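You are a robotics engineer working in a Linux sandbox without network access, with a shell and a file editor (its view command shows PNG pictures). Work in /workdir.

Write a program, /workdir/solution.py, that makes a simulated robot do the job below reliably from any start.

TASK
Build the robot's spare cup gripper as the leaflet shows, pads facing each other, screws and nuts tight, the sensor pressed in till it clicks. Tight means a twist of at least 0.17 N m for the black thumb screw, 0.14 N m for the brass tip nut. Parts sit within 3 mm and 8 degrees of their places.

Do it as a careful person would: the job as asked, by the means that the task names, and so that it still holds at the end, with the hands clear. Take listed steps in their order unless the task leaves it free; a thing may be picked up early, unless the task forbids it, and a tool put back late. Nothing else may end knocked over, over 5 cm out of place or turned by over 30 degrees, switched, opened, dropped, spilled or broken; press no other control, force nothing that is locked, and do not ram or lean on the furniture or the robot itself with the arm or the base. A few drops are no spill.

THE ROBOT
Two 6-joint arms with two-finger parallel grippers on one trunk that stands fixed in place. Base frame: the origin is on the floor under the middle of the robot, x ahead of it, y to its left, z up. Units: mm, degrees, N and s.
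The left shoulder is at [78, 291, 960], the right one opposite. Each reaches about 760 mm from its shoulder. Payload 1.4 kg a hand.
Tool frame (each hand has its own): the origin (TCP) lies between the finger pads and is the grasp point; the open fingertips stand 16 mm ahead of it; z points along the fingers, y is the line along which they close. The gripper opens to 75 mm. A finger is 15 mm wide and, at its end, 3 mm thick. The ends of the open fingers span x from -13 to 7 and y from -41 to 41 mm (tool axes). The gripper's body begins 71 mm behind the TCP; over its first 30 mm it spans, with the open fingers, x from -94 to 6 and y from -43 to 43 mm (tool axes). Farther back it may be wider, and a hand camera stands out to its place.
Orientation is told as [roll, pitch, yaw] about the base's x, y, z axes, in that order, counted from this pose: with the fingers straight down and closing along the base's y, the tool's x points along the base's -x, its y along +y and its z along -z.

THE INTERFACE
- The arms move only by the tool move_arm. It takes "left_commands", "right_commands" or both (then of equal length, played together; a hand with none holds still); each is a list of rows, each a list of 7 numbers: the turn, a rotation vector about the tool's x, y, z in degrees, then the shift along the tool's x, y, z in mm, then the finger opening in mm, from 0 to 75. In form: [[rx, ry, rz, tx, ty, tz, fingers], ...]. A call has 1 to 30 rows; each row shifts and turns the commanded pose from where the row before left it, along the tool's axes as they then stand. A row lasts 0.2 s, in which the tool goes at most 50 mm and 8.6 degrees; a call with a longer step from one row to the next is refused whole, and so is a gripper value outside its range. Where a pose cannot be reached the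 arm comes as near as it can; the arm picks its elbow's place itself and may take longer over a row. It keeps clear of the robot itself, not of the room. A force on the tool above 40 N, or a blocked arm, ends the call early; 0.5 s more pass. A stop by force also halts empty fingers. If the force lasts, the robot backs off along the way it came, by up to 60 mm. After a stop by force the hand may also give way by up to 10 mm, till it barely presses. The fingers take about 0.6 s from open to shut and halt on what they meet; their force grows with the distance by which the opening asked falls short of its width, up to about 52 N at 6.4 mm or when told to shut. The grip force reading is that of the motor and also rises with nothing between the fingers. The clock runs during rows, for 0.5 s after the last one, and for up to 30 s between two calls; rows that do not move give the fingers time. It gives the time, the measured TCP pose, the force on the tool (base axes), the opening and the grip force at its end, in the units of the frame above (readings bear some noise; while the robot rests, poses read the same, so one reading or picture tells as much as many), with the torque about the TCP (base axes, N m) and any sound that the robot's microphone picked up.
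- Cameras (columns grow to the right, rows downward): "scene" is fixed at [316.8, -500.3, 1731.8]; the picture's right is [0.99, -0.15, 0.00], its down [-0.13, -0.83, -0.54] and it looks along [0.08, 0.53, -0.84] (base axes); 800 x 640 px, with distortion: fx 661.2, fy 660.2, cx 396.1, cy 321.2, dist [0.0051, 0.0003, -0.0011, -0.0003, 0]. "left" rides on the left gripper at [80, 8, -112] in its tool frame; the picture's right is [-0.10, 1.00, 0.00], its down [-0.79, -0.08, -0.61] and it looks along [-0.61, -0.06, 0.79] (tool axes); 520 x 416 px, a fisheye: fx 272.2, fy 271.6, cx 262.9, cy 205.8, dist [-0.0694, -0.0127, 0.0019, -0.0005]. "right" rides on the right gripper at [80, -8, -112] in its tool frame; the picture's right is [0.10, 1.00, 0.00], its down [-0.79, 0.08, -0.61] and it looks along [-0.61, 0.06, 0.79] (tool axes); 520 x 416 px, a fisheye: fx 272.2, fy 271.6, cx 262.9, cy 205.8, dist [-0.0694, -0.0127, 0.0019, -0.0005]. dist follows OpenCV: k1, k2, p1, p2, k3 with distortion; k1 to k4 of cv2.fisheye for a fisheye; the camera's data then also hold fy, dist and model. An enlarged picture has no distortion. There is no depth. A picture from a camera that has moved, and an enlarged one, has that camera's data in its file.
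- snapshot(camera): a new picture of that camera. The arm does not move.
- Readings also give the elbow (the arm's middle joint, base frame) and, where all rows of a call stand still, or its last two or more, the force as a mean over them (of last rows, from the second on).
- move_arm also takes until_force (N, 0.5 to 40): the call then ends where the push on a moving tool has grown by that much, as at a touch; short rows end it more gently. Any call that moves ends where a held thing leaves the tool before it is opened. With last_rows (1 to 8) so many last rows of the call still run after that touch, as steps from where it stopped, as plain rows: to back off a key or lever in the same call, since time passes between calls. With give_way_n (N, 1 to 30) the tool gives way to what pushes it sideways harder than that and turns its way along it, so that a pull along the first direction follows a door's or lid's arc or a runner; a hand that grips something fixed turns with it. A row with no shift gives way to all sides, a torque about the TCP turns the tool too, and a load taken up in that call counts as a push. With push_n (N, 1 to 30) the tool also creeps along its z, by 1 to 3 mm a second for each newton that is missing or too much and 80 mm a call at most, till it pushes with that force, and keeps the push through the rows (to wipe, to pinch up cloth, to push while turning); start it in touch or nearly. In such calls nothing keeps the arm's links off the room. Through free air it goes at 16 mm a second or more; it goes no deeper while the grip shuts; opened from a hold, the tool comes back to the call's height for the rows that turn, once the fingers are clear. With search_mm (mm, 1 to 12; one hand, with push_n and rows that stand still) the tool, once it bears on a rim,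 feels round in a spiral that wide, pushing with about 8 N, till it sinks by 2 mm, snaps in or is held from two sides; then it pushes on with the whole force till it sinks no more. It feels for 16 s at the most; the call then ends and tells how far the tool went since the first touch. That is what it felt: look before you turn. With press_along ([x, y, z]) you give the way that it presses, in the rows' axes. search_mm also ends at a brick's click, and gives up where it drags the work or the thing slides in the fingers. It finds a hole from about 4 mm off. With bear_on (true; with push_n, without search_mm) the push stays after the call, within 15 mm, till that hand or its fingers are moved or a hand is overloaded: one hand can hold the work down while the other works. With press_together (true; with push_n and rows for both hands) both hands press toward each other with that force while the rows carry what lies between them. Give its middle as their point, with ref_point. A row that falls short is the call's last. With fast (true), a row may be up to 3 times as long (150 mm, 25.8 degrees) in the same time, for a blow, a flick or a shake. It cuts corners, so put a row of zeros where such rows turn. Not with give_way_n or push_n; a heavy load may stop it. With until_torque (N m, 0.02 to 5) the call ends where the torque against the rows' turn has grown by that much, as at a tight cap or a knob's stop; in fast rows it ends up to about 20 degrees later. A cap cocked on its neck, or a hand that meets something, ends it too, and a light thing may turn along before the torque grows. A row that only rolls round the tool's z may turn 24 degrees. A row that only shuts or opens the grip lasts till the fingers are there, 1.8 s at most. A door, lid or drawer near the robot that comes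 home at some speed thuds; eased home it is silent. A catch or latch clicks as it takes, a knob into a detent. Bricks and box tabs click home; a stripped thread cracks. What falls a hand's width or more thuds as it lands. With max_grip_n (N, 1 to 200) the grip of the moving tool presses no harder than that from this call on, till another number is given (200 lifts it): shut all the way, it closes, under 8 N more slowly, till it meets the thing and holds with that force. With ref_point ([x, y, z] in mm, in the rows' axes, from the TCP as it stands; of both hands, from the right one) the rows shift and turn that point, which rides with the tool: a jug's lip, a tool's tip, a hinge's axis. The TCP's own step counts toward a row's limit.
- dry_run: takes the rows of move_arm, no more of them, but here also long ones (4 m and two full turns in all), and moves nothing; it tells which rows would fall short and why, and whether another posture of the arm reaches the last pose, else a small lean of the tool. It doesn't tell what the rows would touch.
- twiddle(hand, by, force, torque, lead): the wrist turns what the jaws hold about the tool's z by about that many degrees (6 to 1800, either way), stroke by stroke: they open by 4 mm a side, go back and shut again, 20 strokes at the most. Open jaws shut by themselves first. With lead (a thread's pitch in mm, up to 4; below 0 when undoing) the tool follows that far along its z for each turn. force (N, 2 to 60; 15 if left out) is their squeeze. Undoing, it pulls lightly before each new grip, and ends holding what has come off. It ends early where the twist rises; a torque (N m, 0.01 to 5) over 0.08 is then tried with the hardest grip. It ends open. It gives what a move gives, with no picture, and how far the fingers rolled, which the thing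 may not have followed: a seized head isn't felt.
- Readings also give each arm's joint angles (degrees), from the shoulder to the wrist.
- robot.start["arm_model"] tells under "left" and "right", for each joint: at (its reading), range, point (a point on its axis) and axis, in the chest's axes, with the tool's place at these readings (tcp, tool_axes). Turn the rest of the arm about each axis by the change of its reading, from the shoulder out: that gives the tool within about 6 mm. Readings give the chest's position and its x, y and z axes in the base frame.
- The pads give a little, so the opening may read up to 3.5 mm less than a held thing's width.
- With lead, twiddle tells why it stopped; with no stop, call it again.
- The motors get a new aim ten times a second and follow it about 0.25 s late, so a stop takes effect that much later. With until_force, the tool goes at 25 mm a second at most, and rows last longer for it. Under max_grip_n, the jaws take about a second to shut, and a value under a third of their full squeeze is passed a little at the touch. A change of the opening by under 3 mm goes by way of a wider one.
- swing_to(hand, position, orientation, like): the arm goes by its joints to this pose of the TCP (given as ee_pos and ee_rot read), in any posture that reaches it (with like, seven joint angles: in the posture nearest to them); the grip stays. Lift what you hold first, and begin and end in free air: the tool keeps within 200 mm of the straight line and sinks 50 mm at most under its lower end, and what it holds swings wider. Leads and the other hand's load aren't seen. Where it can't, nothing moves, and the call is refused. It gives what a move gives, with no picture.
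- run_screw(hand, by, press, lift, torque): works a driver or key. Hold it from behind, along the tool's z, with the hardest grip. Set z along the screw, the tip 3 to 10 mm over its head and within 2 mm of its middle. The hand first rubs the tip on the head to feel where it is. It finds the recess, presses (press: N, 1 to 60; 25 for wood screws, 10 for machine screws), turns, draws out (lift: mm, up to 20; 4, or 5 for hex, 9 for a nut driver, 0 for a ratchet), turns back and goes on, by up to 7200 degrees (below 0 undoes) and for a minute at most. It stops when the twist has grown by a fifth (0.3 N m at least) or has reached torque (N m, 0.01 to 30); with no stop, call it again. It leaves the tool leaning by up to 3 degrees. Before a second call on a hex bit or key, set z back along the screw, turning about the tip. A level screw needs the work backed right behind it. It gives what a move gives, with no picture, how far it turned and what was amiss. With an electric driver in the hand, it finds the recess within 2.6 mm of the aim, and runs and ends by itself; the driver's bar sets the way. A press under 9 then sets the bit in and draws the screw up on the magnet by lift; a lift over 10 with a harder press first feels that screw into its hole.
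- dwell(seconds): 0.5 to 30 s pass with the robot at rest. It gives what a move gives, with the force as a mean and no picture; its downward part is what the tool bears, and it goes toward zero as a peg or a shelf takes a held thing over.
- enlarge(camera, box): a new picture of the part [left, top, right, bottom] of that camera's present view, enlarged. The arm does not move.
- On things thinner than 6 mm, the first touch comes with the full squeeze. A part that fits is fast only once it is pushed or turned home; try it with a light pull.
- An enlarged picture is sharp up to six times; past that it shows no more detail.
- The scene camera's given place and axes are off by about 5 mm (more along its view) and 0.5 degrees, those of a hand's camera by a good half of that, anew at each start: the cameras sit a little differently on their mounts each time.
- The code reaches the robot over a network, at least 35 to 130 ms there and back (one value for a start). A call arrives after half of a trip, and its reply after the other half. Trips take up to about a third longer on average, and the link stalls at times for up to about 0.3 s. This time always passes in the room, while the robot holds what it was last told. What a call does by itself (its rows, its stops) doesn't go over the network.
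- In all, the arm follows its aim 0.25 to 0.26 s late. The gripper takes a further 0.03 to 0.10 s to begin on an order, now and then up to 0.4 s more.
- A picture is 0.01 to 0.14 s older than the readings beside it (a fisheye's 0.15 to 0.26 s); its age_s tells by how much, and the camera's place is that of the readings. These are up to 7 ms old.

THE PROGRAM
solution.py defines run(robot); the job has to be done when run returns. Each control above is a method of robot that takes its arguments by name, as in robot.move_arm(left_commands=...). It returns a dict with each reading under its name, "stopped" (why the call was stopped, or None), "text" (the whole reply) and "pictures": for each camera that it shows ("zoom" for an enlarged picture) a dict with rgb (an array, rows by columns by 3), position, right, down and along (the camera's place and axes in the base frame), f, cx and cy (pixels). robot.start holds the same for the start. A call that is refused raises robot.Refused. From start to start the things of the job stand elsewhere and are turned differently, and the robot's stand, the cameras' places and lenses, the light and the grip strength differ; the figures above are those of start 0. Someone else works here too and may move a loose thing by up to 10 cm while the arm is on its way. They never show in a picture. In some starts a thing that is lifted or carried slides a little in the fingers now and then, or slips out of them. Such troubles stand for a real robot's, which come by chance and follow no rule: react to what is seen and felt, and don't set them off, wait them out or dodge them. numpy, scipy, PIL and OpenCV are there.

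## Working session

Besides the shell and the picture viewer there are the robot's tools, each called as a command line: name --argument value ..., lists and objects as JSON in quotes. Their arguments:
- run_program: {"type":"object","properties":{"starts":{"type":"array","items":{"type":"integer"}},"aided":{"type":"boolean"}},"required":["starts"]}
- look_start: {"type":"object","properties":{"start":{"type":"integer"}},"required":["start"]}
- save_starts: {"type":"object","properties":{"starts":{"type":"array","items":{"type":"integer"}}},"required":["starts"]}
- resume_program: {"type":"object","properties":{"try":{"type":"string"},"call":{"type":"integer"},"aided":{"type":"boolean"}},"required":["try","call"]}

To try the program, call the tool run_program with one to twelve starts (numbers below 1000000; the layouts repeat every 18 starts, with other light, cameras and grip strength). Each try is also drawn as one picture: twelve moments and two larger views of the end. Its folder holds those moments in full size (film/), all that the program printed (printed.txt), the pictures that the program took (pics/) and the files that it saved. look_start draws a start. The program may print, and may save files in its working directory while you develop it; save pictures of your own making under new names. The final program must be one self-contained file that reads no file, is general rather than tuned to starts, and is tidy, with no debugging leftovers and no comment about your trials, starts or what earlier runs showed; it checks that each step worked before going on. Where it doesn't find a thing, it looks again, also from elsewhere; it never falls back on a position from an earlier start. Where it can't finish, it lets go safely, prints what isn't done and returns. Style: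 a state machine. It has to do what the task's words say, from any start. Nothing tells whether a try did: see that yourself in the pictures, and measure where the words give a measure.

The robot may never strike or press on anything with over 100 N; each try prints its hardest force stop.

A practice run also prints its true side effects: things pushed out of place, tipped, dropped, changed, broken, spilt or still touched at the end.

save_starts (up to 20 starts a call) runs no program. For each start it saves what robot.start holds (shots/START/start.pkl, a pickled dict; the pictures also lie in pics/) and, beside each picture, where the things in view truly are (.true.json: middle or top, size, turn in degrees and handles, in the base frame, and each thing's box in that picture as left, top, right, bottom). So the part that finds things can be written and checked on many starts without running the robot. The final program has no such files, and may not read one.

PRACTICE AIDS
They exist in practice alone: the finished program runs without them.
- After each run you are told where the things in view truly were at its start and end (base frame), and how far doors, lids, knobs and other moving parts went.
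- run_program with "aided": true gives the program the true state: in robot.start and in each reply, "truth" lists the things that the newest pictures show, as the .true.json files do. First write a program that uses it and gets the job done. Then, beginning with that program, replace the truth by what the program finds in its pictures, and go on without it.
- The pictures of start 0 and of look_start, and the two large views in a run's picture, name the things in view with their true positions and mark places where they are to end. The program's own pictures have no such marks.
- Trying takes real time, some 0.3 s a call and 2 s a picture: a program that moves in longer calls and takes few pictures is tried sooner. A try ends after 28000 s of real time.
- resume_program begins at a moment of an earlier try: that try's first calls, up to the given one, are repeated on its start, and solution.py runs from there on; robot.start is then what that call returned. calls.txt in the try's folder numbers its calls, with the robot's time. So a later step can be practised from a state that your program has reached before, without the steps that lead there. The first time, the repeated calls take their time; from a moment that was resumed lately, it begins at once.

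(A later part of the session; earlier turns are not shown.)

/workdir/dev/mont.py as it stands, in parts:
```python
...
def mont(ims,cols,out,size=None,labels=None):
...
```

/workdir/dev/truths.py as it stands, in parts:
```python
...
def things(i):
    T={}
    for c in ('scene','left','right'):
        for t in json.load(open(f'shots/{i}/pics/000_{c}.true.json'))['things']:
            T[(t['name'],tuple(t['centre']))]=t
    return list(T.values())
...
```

```bash
cd /workdir && cat dev/util.py dev/dims.py dev/d_house.py dev/mont.py dev/truths.py
```

```text
import sys, pickle, json, glob, os, time
sys.path.insert(0,'/workdir/src'); sys.path.insert(0,'/workdir/dev')
from m2_kin import *
from m5_vision import *
from mont import mont
np.set_printoptions(precision=2,suppress=True,linewidth=170)
def rpose(r,h): return pose(r[h+'_ee_pos'],Rotation.from_euler('xyz',r[h+'_ee_rot'],degrees=True).as_matrix()@FINGERS_DOWN)
def campose(p): return pose(p['position'],Rotation.from_matrix(np.array([p['right'],p['down'],p['along']]).T).as_matrix())
def loadpic(f):
    p=json.load(open(f[:-4]+'.json')); p['rgb']=cv2.imread(f)[:,:,::-1].copy(); return p
def bgr(v): return np.ascontiguousarray(v.rgb[:,:,::-1])
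def draw(v,group,frame,im=None,col=(0,255,0),blockers=(),s=1,spacing=4):
    if im is None:
        im=bgr(v)
        if s!=1: im=cv2.resize(im,None,fx=s,fy=s,interpolation=cv2.INTER_CUBIC)
    o=Outline(v,group,frame,blockers,spacing)
    for p in (o.pixels(frame)+.5)*s-.5: cv2.circle(im,(int(p[0]*16),int(p[1]*16)),8,col,-1,cv2.LINE_AA,4)
    return im
def fishbox(p,pts,minsize=87):
    x=pts[:,:2]/pts[:,2:]; r=norm(x); th=np.arctan(r); d=p['dist']
    td=th*(1+d[0]*th**2+d[1]*th**4+d[2]*th**6+d[3]*th**8)
    px=x*(td/r)[:,None]*[p['f'],p['fy']]+[p['cx'],p['cy']]
    lo,hi=px.min(0),px.max(0); c=(lo+hi)/2; h=np.maximum((hi-lo)/2,minsize/2)
    b=np.r_[c-h,c+h]; return [int(v) for v in np.clip(b,0,[520,416,520,416])]
class Simple:
    def __init__(s,robot,h,log):
        s.robot,s.h,s.log=robot,h,log; s.r=robot.start; s.C=rpose(s.r,h); s.g=75
        s.chain=Chain(s.r['arm_model'][h],np.array(s.r['chest position'])); s.fish=s.r['pictures'][h]
        s.mount=inv(s.C)@campose(s.fish)
    def go(s,B,g=None,stepmm=30,ang=7,still=1,**kw):
        if g is not None: s.g=g
        d,a=gap(s.C,B); n=int(max(1,np.ceil(d/stepmm),np.ceil(a/ang)))
        P=[blend(s.C,B,i/n) for i in range(n+1)]+[B]*still
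        rows=[]
        for A,Bb in zip(P,P[1:]):
            v=step_of(inv(A)@Bb); rows.append([*map(float,v[3:]),*map(float,v[:3]),float(s.g)])
        for i in range(0,len(rows),30):
            s.r=s.robot.move_arm(**{s.h+'_commands':rows[i:i+30]},**kw)
            if s.r['stopped']: print('STOP',s.r['stopped'])
        s.C=B
        d,a=gap(B,rpose(s.r,s.h))
        if (d>5 or a>2.5) and not getattr(s,'touch',0):
            print('OFF',round(d,1),round(a,1),B[:3,3],s.chain.inverse(P)[1].min(),[l for l in s.r['text'].split('\n') if not l.startswith(('left_','right_','chest','clock')) and 'allow' not in l])
            s.C=rpose(s.r,s.h)
        return s.r
    def zoom(s,pts,tag='',minsize=87):
        cam=rpose(s.r,s.h)@s.mount
        box=fishbox(s.fish,apply(inv(cam),pts),minsize)
        p=s.robot.enlarge(camera=s.h,box=box)['pictures']['zoom']
        s.log.append(dict(hand=s.h,tag=tag,pic=p,box=box,cmd=s.C,read={k:v for k,v in s.r.items() if k!='pictures'}))
    def tool(s,p,lean=0,roll=0,side=0):
        head=np.degrees(np.arctan2(p[1]-s.chain.base[1],p[0]-s.chain.base[0]))
        return pose(p,turn((0,0,head))@turn((0,-lean,0))@turn((side,0,0))@turn((0,0,roll))@FINGERS_DOWN)
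def plot(series,w=700,h=170,lim=None,label=''):
    im=np.full((h,w,3),40,np.uint8); S=np.array(series,float); lim=lim or np.abs(S).max()*1.05
    cv2.line(im,(0,h//2),(w,h//2),(110,110,110)); cv2.line(im,(0,0),(w,0),(255,255,255))
    for k,s in enumerate(S.T):
        cv2.polylines(im,[np.c_[np.arange(len(s))*w/len(s),h/2-s/lim*h/2].astype(np.int32)],False,[(80,80,255),(0,255,0),(255,180,0),(255,255,255),(255,0,255),(0,255,255)][k],1,cv2.LINE_AA)
    cv2.putText(im,f'{label} +-{lim:.2f}',(4,14),0,0.45,(0,255,255),1,cv2.LINE_AA); return im
from util import *
def refine(build,P,free,obs,iters=3,reach=5,slack=(30,30,30,10,10,10),verbose=True,minscore=0.3):
    """obs: list of dict(views, frame, blockers). build(P)->group"""
    P=dict(P)
    for it in range(iters):
        g=build(P); gs=[build({**P,k:P[k]+1e-4}) for k in free]
        A=np.eye(len(free))*0.5; b=np.zeros(len(free)); sc=[]
        for o in obs:
            bl=o.get('blockers',()); sl=o.get('slack',slack)
            F=fit(o['views'],g,o['frame'],sl,bl,reaches=(6,3),anchor=o.get('anchor')); o['frame']=F.frame; o['score']=F.score; sc.append(F.score)
            if F.score<minscore: continue
            Js,Jp,W,M=[],[],[],[]
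            for v in o['views']:
                ol=Outline(v,g,F.frame,bl,4)
                if len(ol.points)<5: continue
                ol.scan(F.frame,reach+2); off,q=ol.peaks()
                w=q*np.exp(-.5*(off/(reach/2))**2); k=w.argmax(1); m=off[np.arange(len(k)),k]; w=w.max(1)
                from scipy.spatial import cKDTree
                J=[]
                for g2 in gs:
                    eye=apply(inv(F.frame),v.camera[:3,3]); pts=[]
                    for sh,pl in g2:
                        mm=v.mm_per_pixel(apply(F.frame@pl,sh.corners().mean(0)))
                        sh.hides=lambda p,e,gr: np.zeros(len(p),bool)
                        pts.append(apply(pl,sh.edge_points(apply(inv(pl),eye),4*mm)[0]))
                    pts=np.vstack(pts); d,i=cKDTree(pts).query(ol.points)
                    J.append(((v.project(apply(F.frame,pts[i]))-ol.origins)*ol.normals).sum(1)/1e-4*(d<2e-3))
                Jp.append(np.array(J).T); Js.append(ol.jacobian(F.frame)); W.append(w); M.append(m)
            if not Js: continue
            Js,Jp,W,M=np.vstack(Js),np.vstack(Jp),np.concatenate(W),np.concatenate(M)
            Hs=np.linalg.inv(Js.T@(Js*W[:,None])+np.diag(1/np.square(sl))); C=Jp.T@(Js*W[:,None])
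            A+=Jp.T@(Jp*W[:,None])-C@Hs@C.T; b+=Jp.T@(W*M)-C@Hs@(Js.T@(W*M))
        d=np.linalg.solve(A,b); sd=np.sqrt(np.diag(np.linalg.inv(A)))
        for k,x in zip(free,d): P[k]+=x
    if verbose: print('score %.2f'%np.median(sc),' '.join('%s=%.2f(%.2f)'%(k,P[k],s) for k,s in zip(free,sd)))
    return P
def grid(*axes): return np.array(list(itertools.product(*axes)),float)
def locate(v,g,frame,rng=30,bl=(),yaws=(0,),slack=(30,30,30,10,10,10)):
    mm=v.mm_per_pixel(frame[:3,3]); best=None
    for yaw in yaws:
        fr=frame@flat(yaw=yaw)
        a=np.arange(-rng,rng+.01,4*mm); S=grid(a,a,[0])@(fr[:3,:3].T@v.camera[:3,:3]).T; S=np.c_[S,0*S]
        s=sweep([v],g,fr,S,bl,blur=5,spacing=14)
        F=fit([v],g,fr@step(S[s.argmax()]),slack,bl,reaches=(16,8,4))
        if best is None or F.score>best.score: best=F
    return best
def fingers(op):
    s=Shape('f')
    for sg in (1,-1):
        s.hull([(x,sg*(op/2+y),z) for z,xs,ys in ((17,(-8,8),(-1,5)),(-72,(-50,8),(-1,30))) for x in xs for y in ys])
    s.hull([(x,y,z) for x in (-94,6) for y in (-60,60) for z in (-68,-100)])
    return s
from dims import *
P=dict(W=28,rad=8,pl=78,pw=19.5,pd=9.8,sx=102,sr=3.4,dx=86,dy=17,dr=3.4,th=37,pz=61.5,bl=89.4,bw=59.3,sh=3,shz=2,tz=70,L=114,kx=78,ky=48,kr=4.5,kz=61.5)
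def build(P):
    globals().update(P); s=Shape('h')
    o=rect(-L,L,-W,W,rad); pk=rect(-pl,pl,-pw,pw)
    s.rim(o,0); s.rim(o,-th); s.rim(pk,0); s.rim(pk,-pd); s.pierced(o,pk,-pd,0); s.block(o,-th,-pd)
    for sg in (1,-1): s.rim(circle(sr,sg*sx),0); s.rim(circle(dr,sg*dx,-sg*dy),0)
    for a in (1,-1):
        for b in (1,-1): s.rim(circle(kr,a*kx,b*ky),-kz)
    b=rect(-bl,bl,-bw,bw); s.rim(b,-pz); s.rim(b,-tz); s.block(b,-tz,-pz)
    return [(s,np.eye(4))]
if __name__=='__main__':
  for run in ('005_start0','005_start18'):
    st,log=pickle.load(open(f'runs/{run}/log.pkl','rb'))
    obs=[]; g=build(P); t=time.time()
    for e in log:
        v=View(e['pic'],campose(e['pic'])); h=e['hand']
        bl=[(fingers(75),rpose(e['read'],h),3)] if h!='scene' else []
        F=locate(v,g,flat(482,158,810,91),40,bl,yaws=(-4,0,4)); v.cache.clear()
        obs.append(dict(views=[v],frame=F.frame,blockers=bl,score=F.score))
    print(time.time()-t,np.array([o['score'] for o in obs]))
    free=[k for k in P if k not in('L','sh','shz')]
    if run.endswith('t0'):
        P=refine(build,P,free,obs[:80:2],reach=10,minscore=.2)
    P=refine(build,P,free,obs[:80:2],reach=3); g=build(P)
    for o in obs:
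        F=locate(o['views'][0],g,flat(482,158,810,91),40,o['blockers'],yaws=(-4,0,4)); o['frame']=F.frame; o['score']=F.score; o['views'][0].cache.clear(); o['info']=F.information
    print(np.array([o['score'] for o in obs]))
    pickle.dump([(e['hand'],e.get('read'),e.get('cmd'),o['views'][0].camera,o['frame'],o['score'],o['info']) for e,o in zip(log,obs)],open(f'dev/cal_{run}.pkl','wb'))
    mont([draw(o['views'][0],g,o['frame'],blockers=o['blockers']) for o in obs[:60:10]],3,'view/m.png',520)
    del obs,log
import sys,cv2,numpy as np
def mont(ims,cols,out,size=None,labels=None):
    h=max(i.shape[0] for i in ims); w=max(i.shape[1] for i in ims)
    if size: h=w=size
    rows=(len(ims)+cols-1)//cols
    M=np.zeros((rows*h,cols*w,3),np.uint8)
    for k,i in enumerate(ims):
        if size:
            s=size/max(i.shape[:2]); i=cv2.resize(i,None,fx=s,fy=s,interpolation=cv2.INTER_AREA if s<1 else cv2.INTER_CUBIC)[:size,:size]
        i=i.copy()
        if labels: cv2.putText(i,str(labels[k]),(4,14),0,0.45,(0,255,255),1,cv2.LINE_AA)
        M[k//cols*h:k//cols*h+i.shape[0],k%cols*w:k%cols*w+i.shape[1]]=i
    cv2.imwrite(out,M)
if __name__=='__main__':
    fs=sys.argv[4:]
    mont([cv2.imread(f) for f in fs],int(sys.argv[2]),sys.argv[1],int(sys.argv[3]),[f.split('/')[-1][:-4] for f in fs])
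import json, sys, numpy as np
def things(i):
    T={}
    for c in ('scene','left','right'):
        for t in json.load(open(f'shots/{i}/pics/000_{c}.true.json'))['things']:
            T[(t['name'],tuple(t['centre']))]=t
    return list(T.values())
if __name__=='__main__':
    import collections
    allp=collections.defaultdict(list)
    for i in map(int,sys.argv[1:]):
        T=things(i)
        print(i,len(T),[ (t['name'],t['centre'],t['tilt'],t['size'],t['yaw']) for t in T if t['tilt']>0], set(t['foot_top_z'][0] for t in T), set(k for t in T for k in t)-{'name','centre','size','yaw','tilt','foot_top_z','box'})
        for t in T: allp[t['name']].append(t['centre']+[t['yaw']]+t['size'])
    for n,p in allp.items():
        p=np.array(p); print(n,len(p),p.min(0),p.max(0))
```

View /workdir/view/leaf.png

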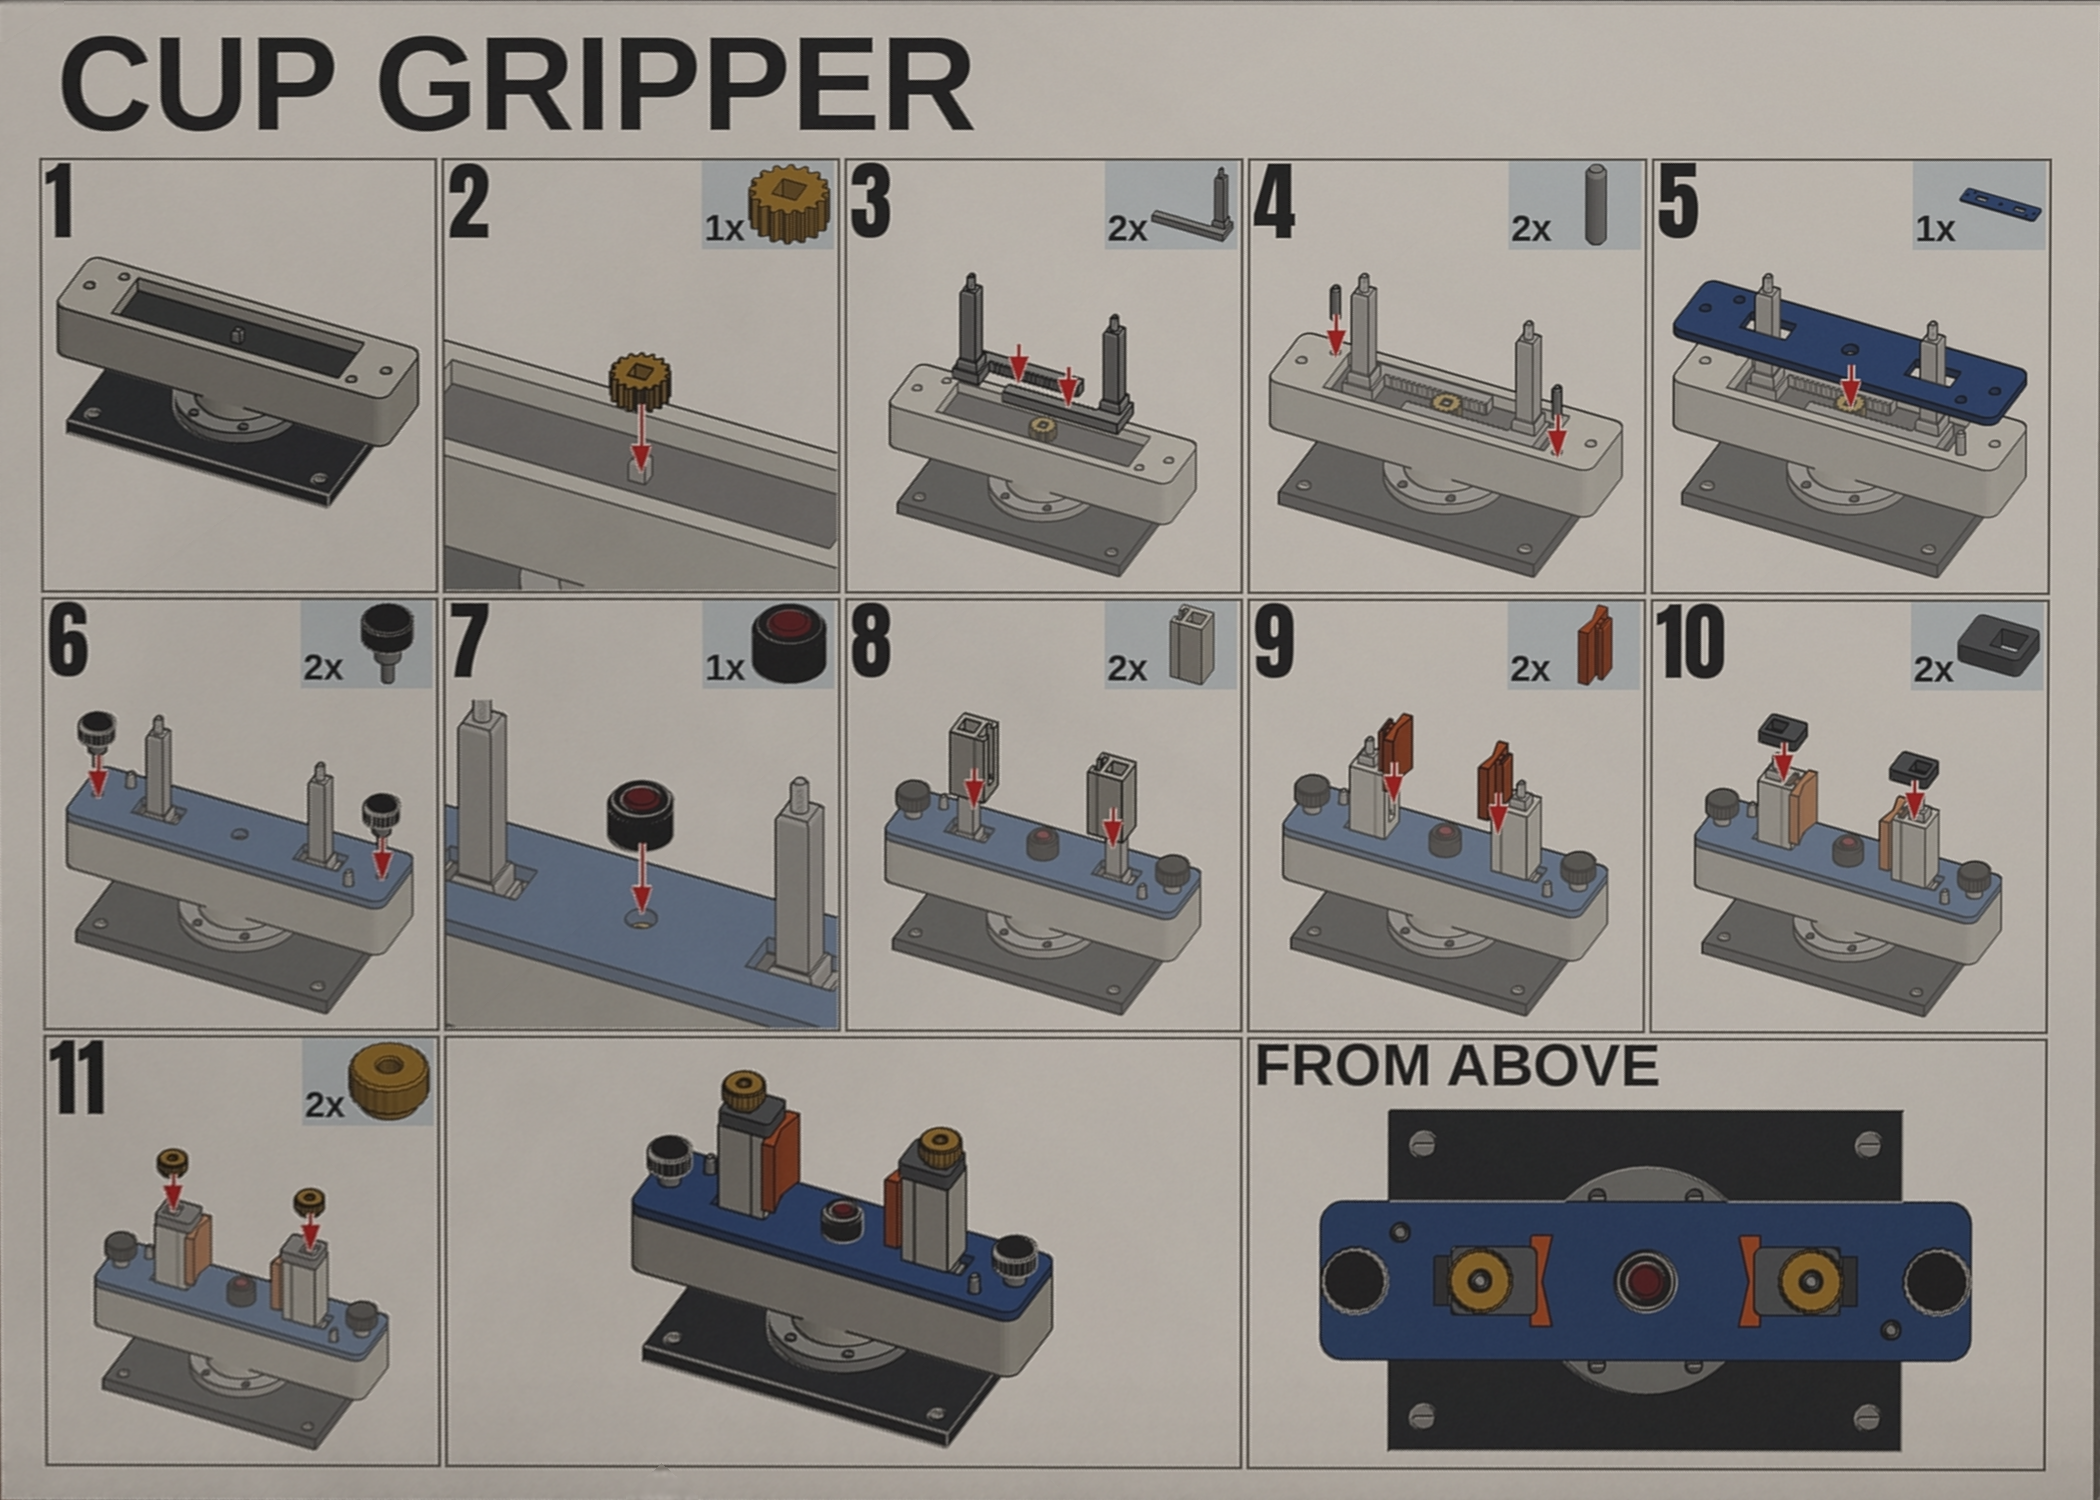

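View /workdir/start0/pics/000_scene.png

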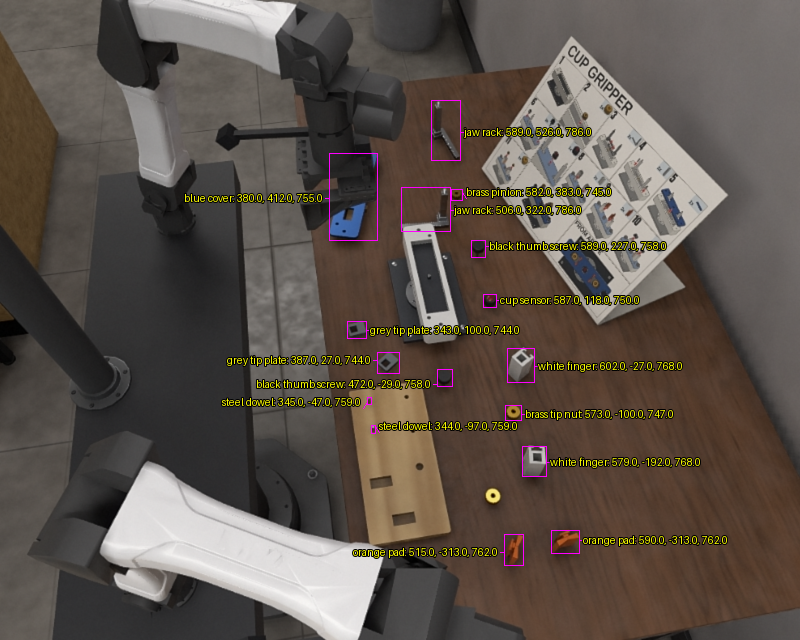

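View /workdir/view/lay.png

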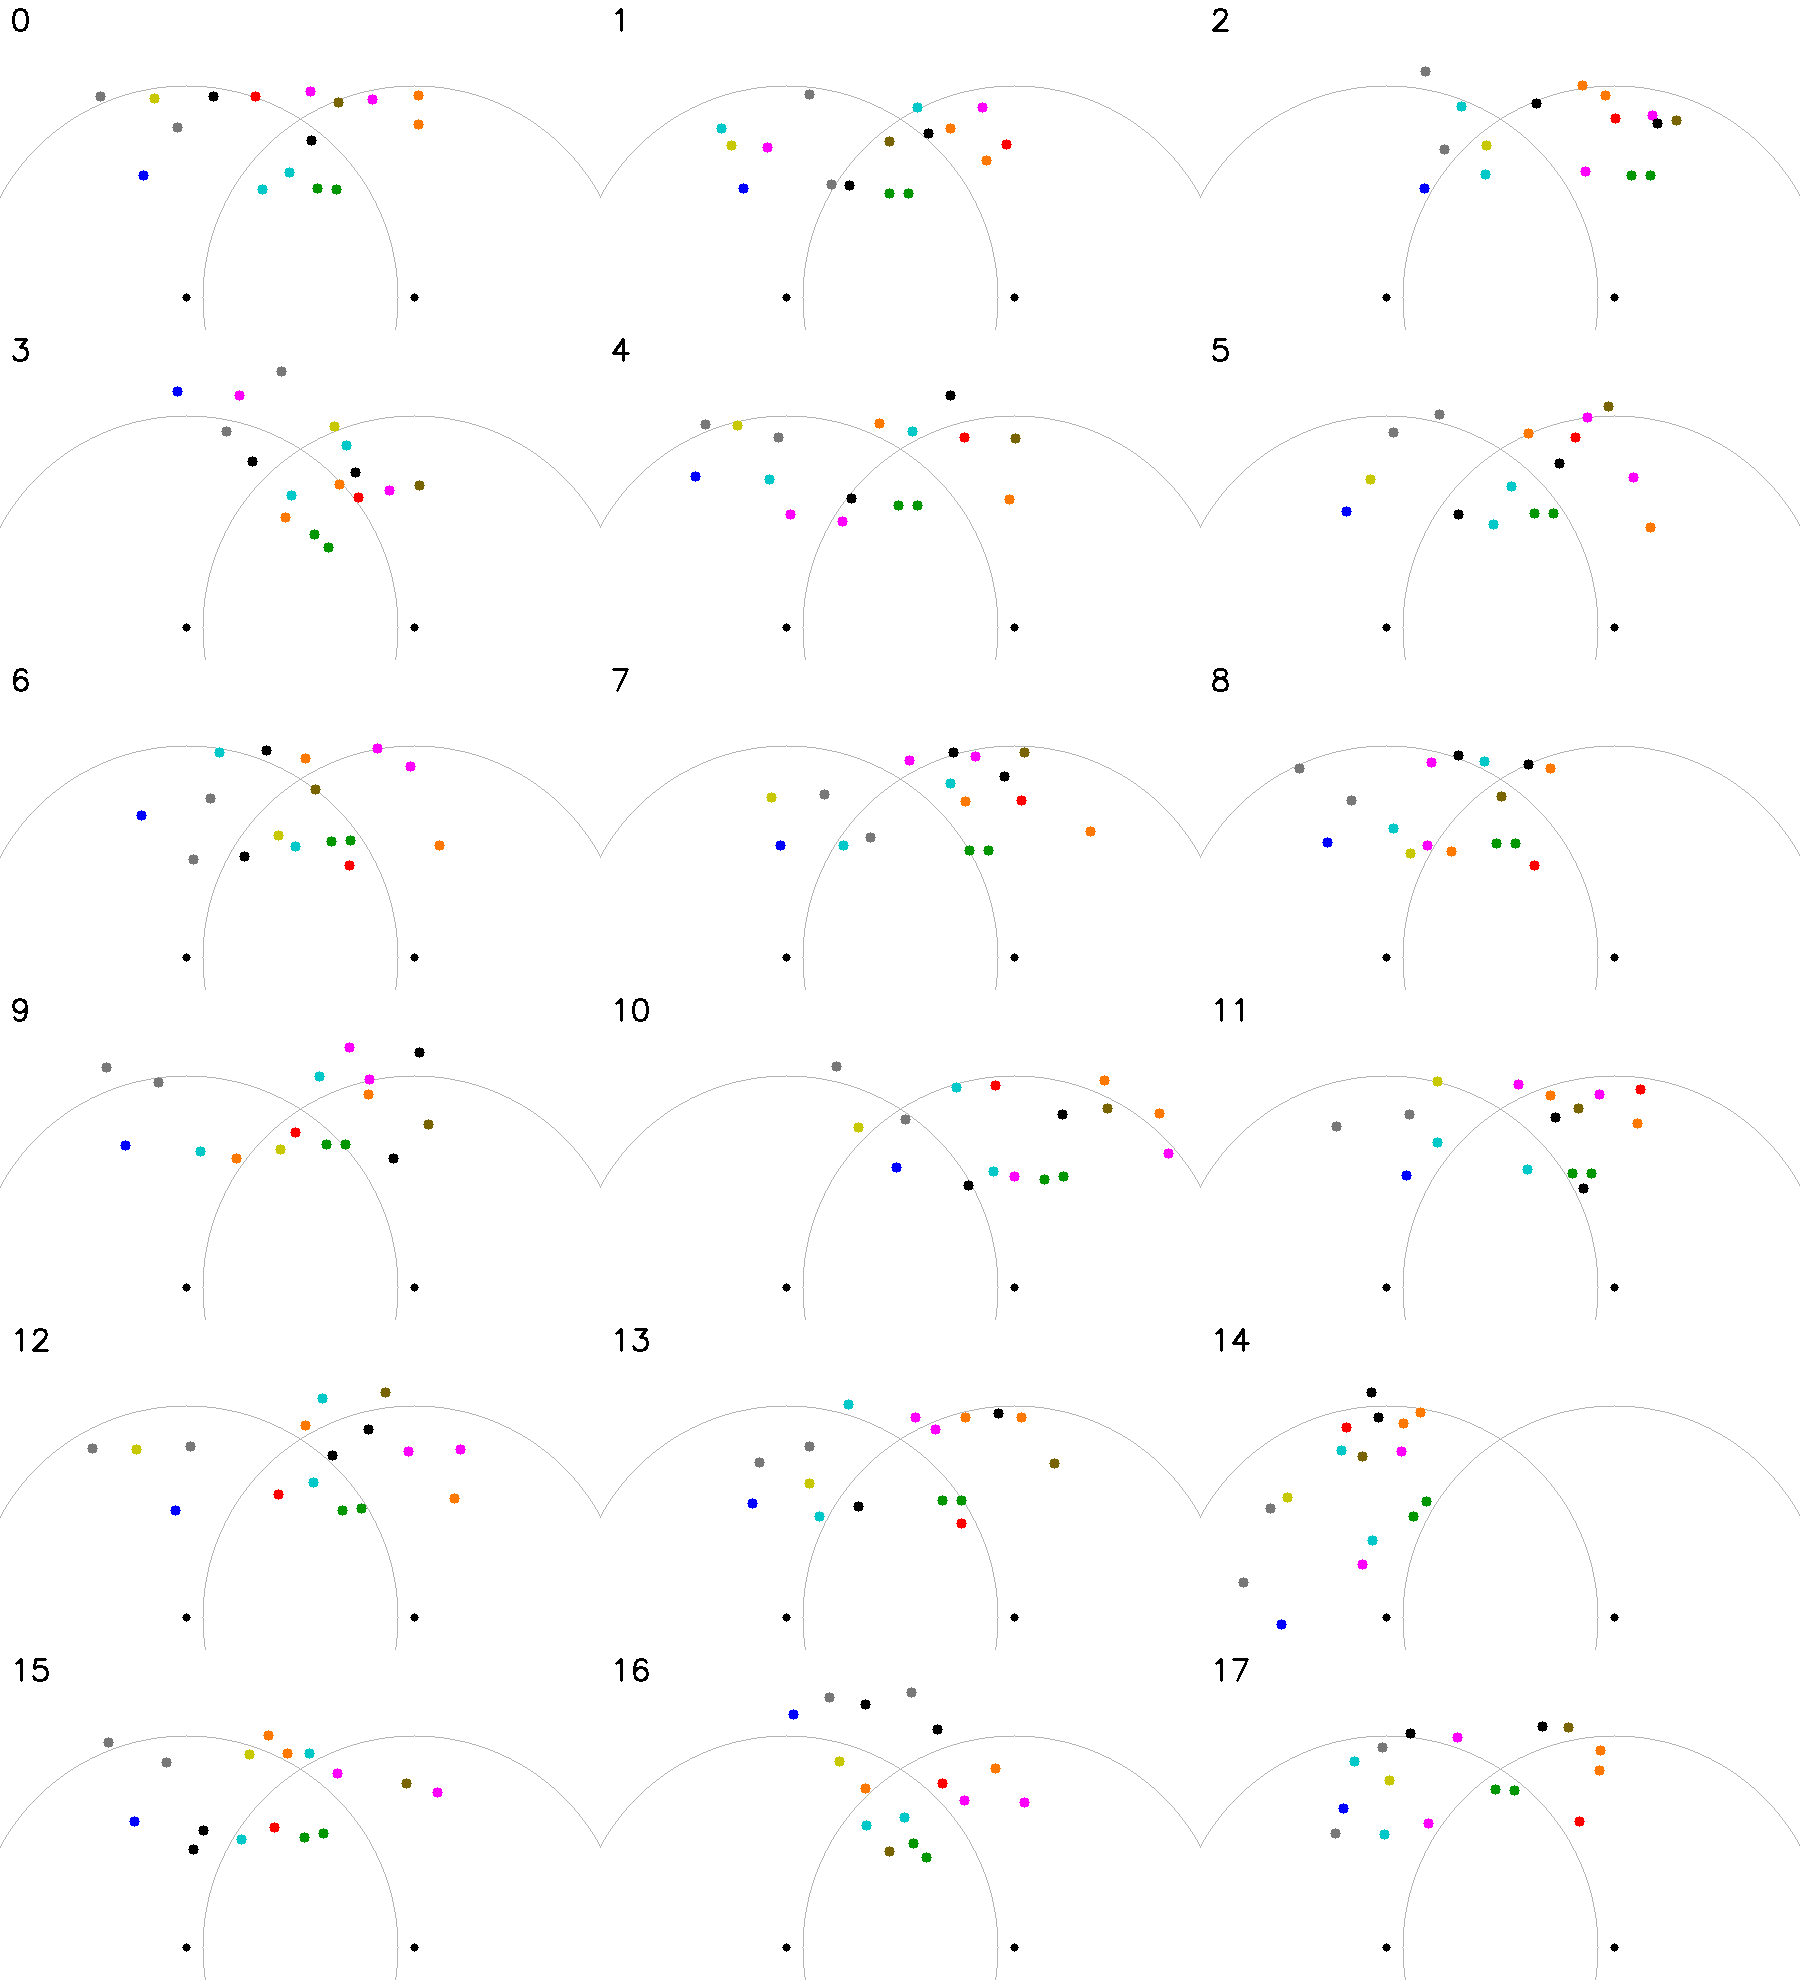

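```bash
cd /workdir && cat > dev/show7.py <<'E'
from util import *
st,log=pickle.load(open('runs/007_start0/log.pkl','rb'))
idx=[int(a) for a in sys.argv[3:]]
mont([np.ascontiguousarray(log[i]['pic']['rgb'][::-1,::-1,::-1]) if log[i]['hand']!='scene' else np.ascontiguousarray(log[i]['pic']['rgb'][:,:,::-1]) for i in idx],int(sys.argv[1]),'view/m.png',int(sys.argv[2]),[f"{i} {log[i]['tag']}" for i in idx])
E
python dev/show7.py 4 480 0 2 28 30 8 9 10 11 12 5 6 7 13 15 18 20
```

```text
(no output)
```

View /workdir/view/m.png

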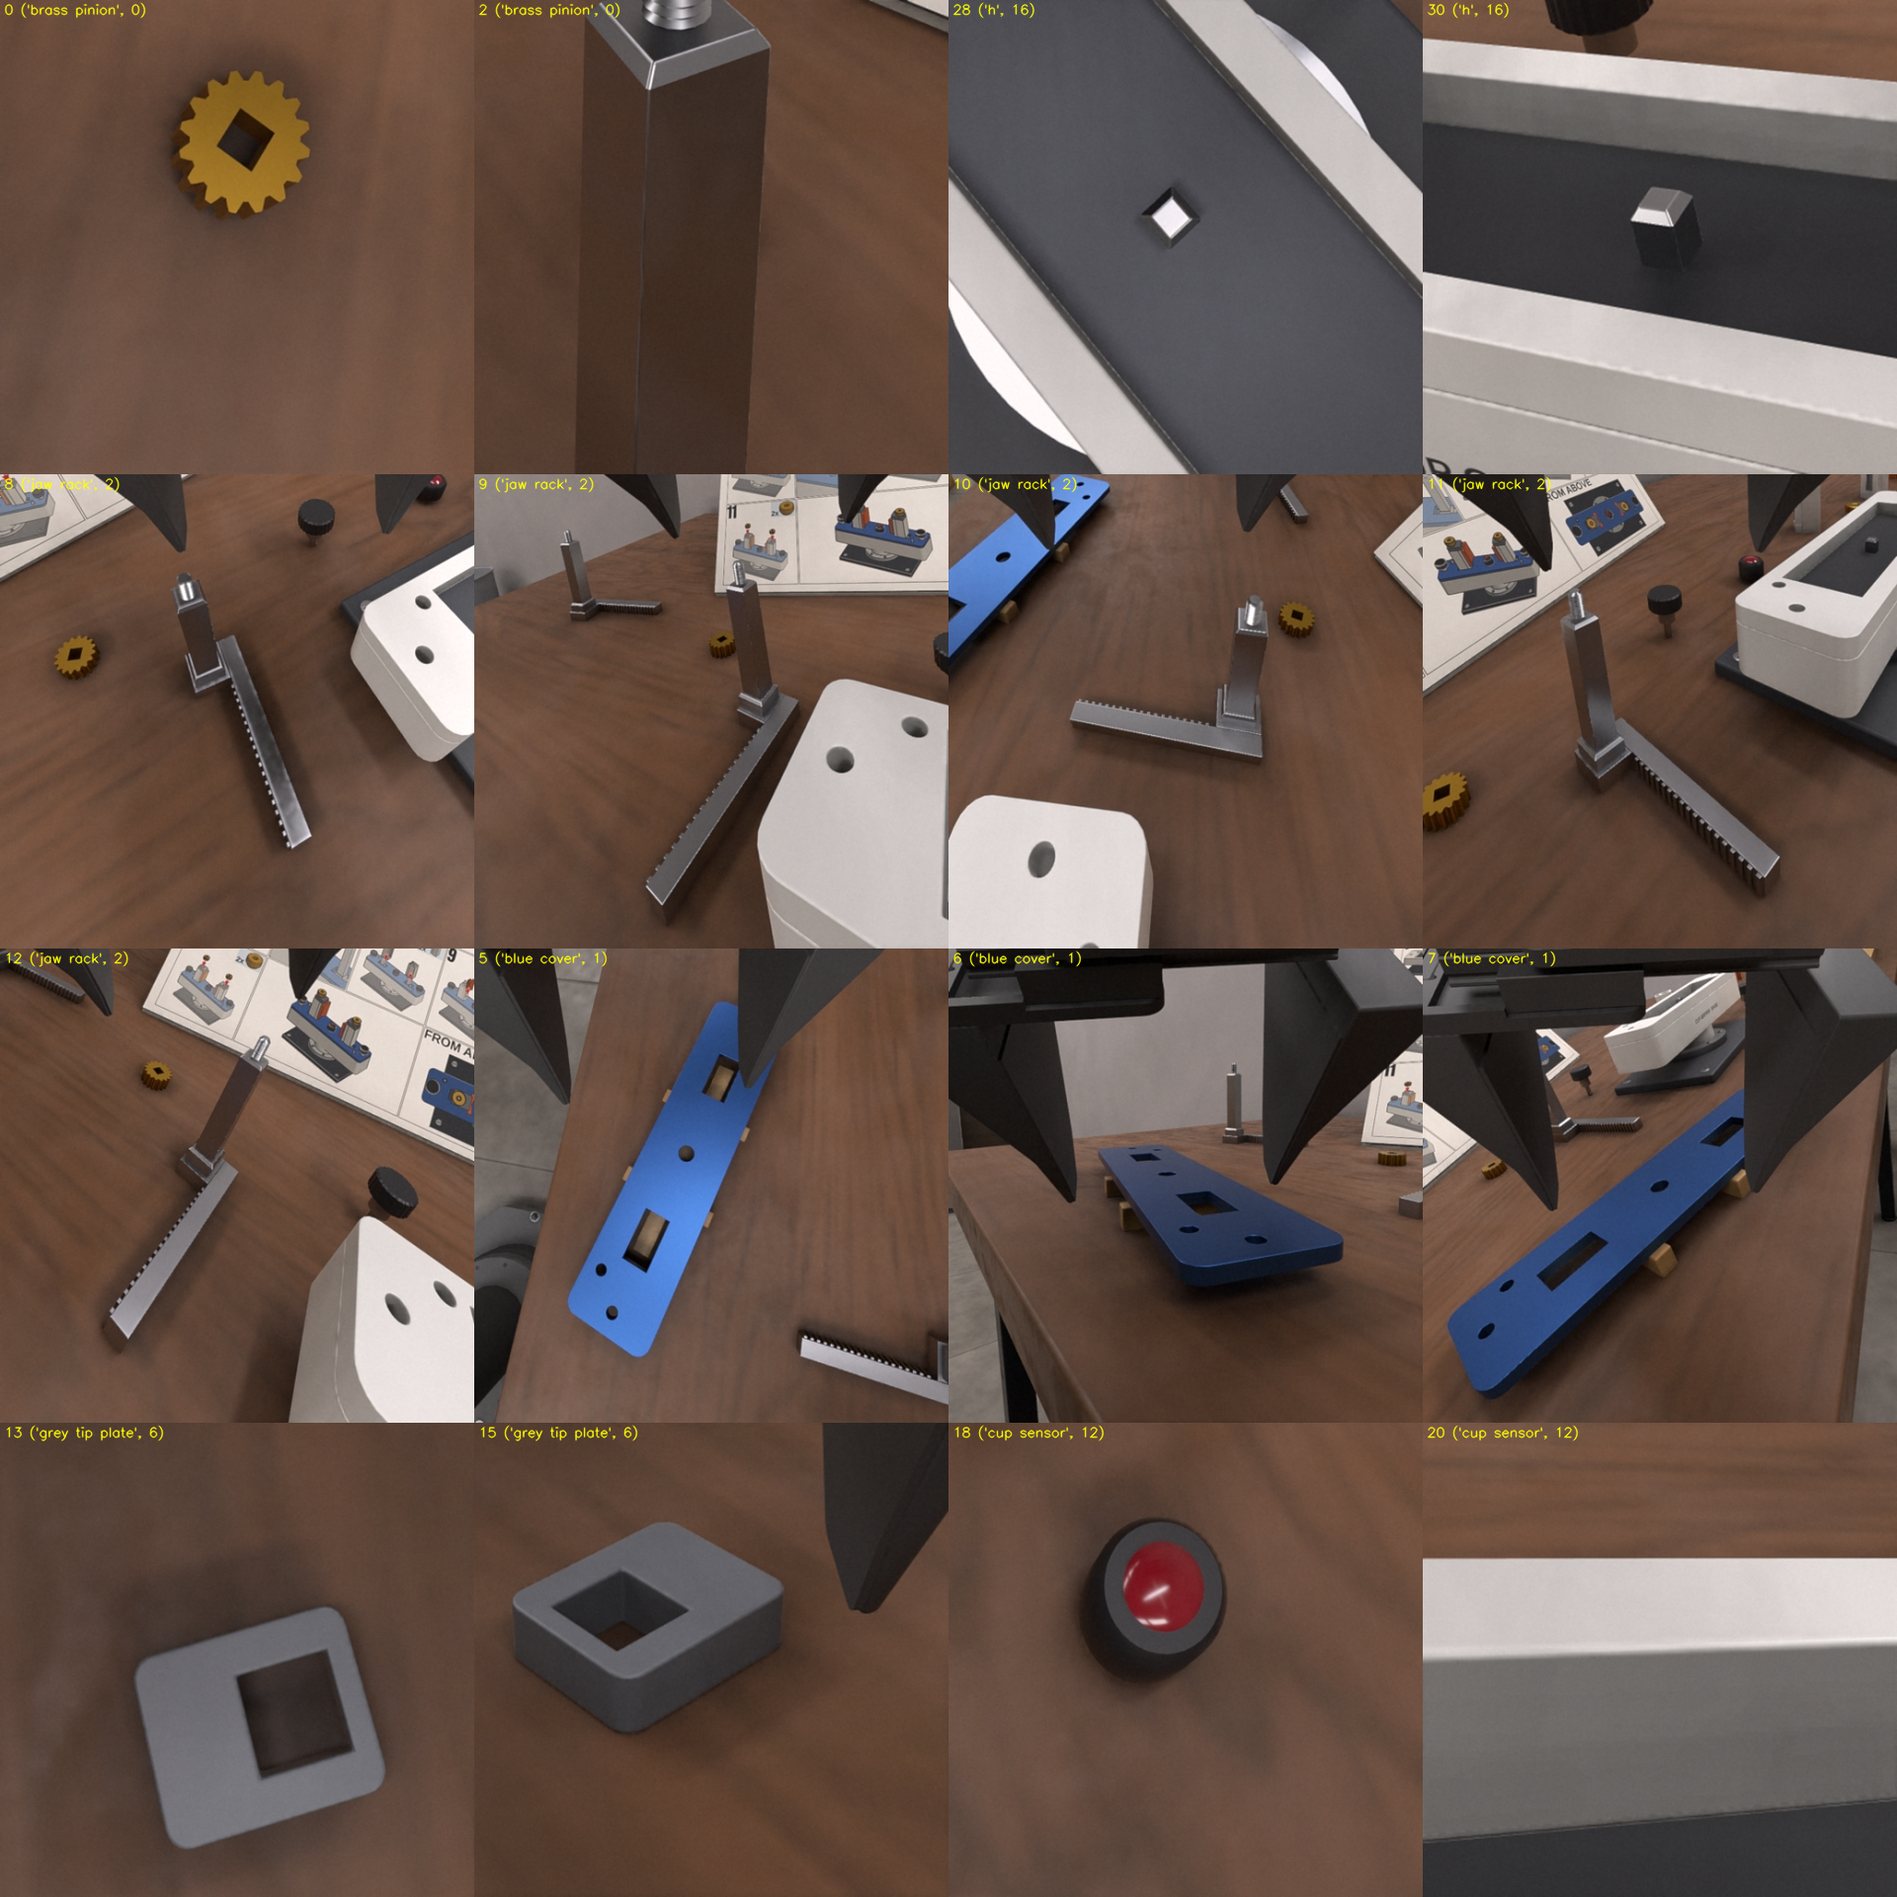

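```bash
cd /workdir && python dev/show7.py 5 380 19 21 22 24 78 53 55 57 58 60 62 63 64 65 66 68 69 73 74 75; python - <<'E'
import sys; sys.path.insert(0,'dev')
from truths import *
for t in things(0): print(t['name'],t['centre'],t['size'],t['yaw'],t['foot_top_z'])
E
```

```text
brass pinion [582.0, 383.0, 745.0] [19.0, 19.0, 9.0] 159.0 [740.0, 749.0]
blue cover [380.0, 412.0, 755.0] [228.0, 56.0, 6.0] -108.0 [752.0, 758.0]
jaw rack [506.0, 322.0, 786.0] [93.0, 28.0, 93.0] -5.0 [740.0, 833.0]
steel dowel [345.0, -47.0, 759.0] [6.0, 6.0, 26.0] -90.0 [746.0, 772.0]
white finger [602.0, -27.0, 768.0] [27.0, 24.0, 56.0] -149.0 [740.0, 796.0]
orange pad [590.0, -313.0, 762.0] [15.0, 32.0, 45.0] 102.0 [740.0, 785.0]
grey tip plate [343.0, 100.0, 744.0] [30.0, 24.0, 9.0] -174.0 [740.0, 749.0]
jaw rack [589.0, 526.0, 786.0] [93.0, 28.0, 93.0] 101.0 [740.0, 833.0]
steel dowel [344.0, -97.0, 759.0] [6.0, 6.0, 26.0] -90.0 [746.0, 772.0]
white finger [579.0, -192.0, 768.0] [27.0, 24.0, 56.0] -102.0 [740.0, 796.0]
orange pad [515.0, -313.0, 762.0] [15.0, 32.0, 45.0] 151.0 [740.0, 785.0]
grey tip plate [387.0, 27.0, 744.0] [30.0, 24.0, 9.0] -143.0 [740.0, 749.0]
cup sensor [587.0, 118.0, 750.0] [22.0, 22.0, 20.0] -161.0 [740.0, 759.0]
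black thumb screw [589.0, 227.0, 758.0] [24.0, 24.0, 36.0] 81.0 [740.0, 776.0]
brass tip nut [573.0, -100.0, 747.0] [22.0, 22.0, 14.0] -66.0 [740.0, 754.0]
black thumb screw [472.0, -29.0, 758.0] [24.0, 24.0, 36.0] 167.0 [740.0, 776.0]
```

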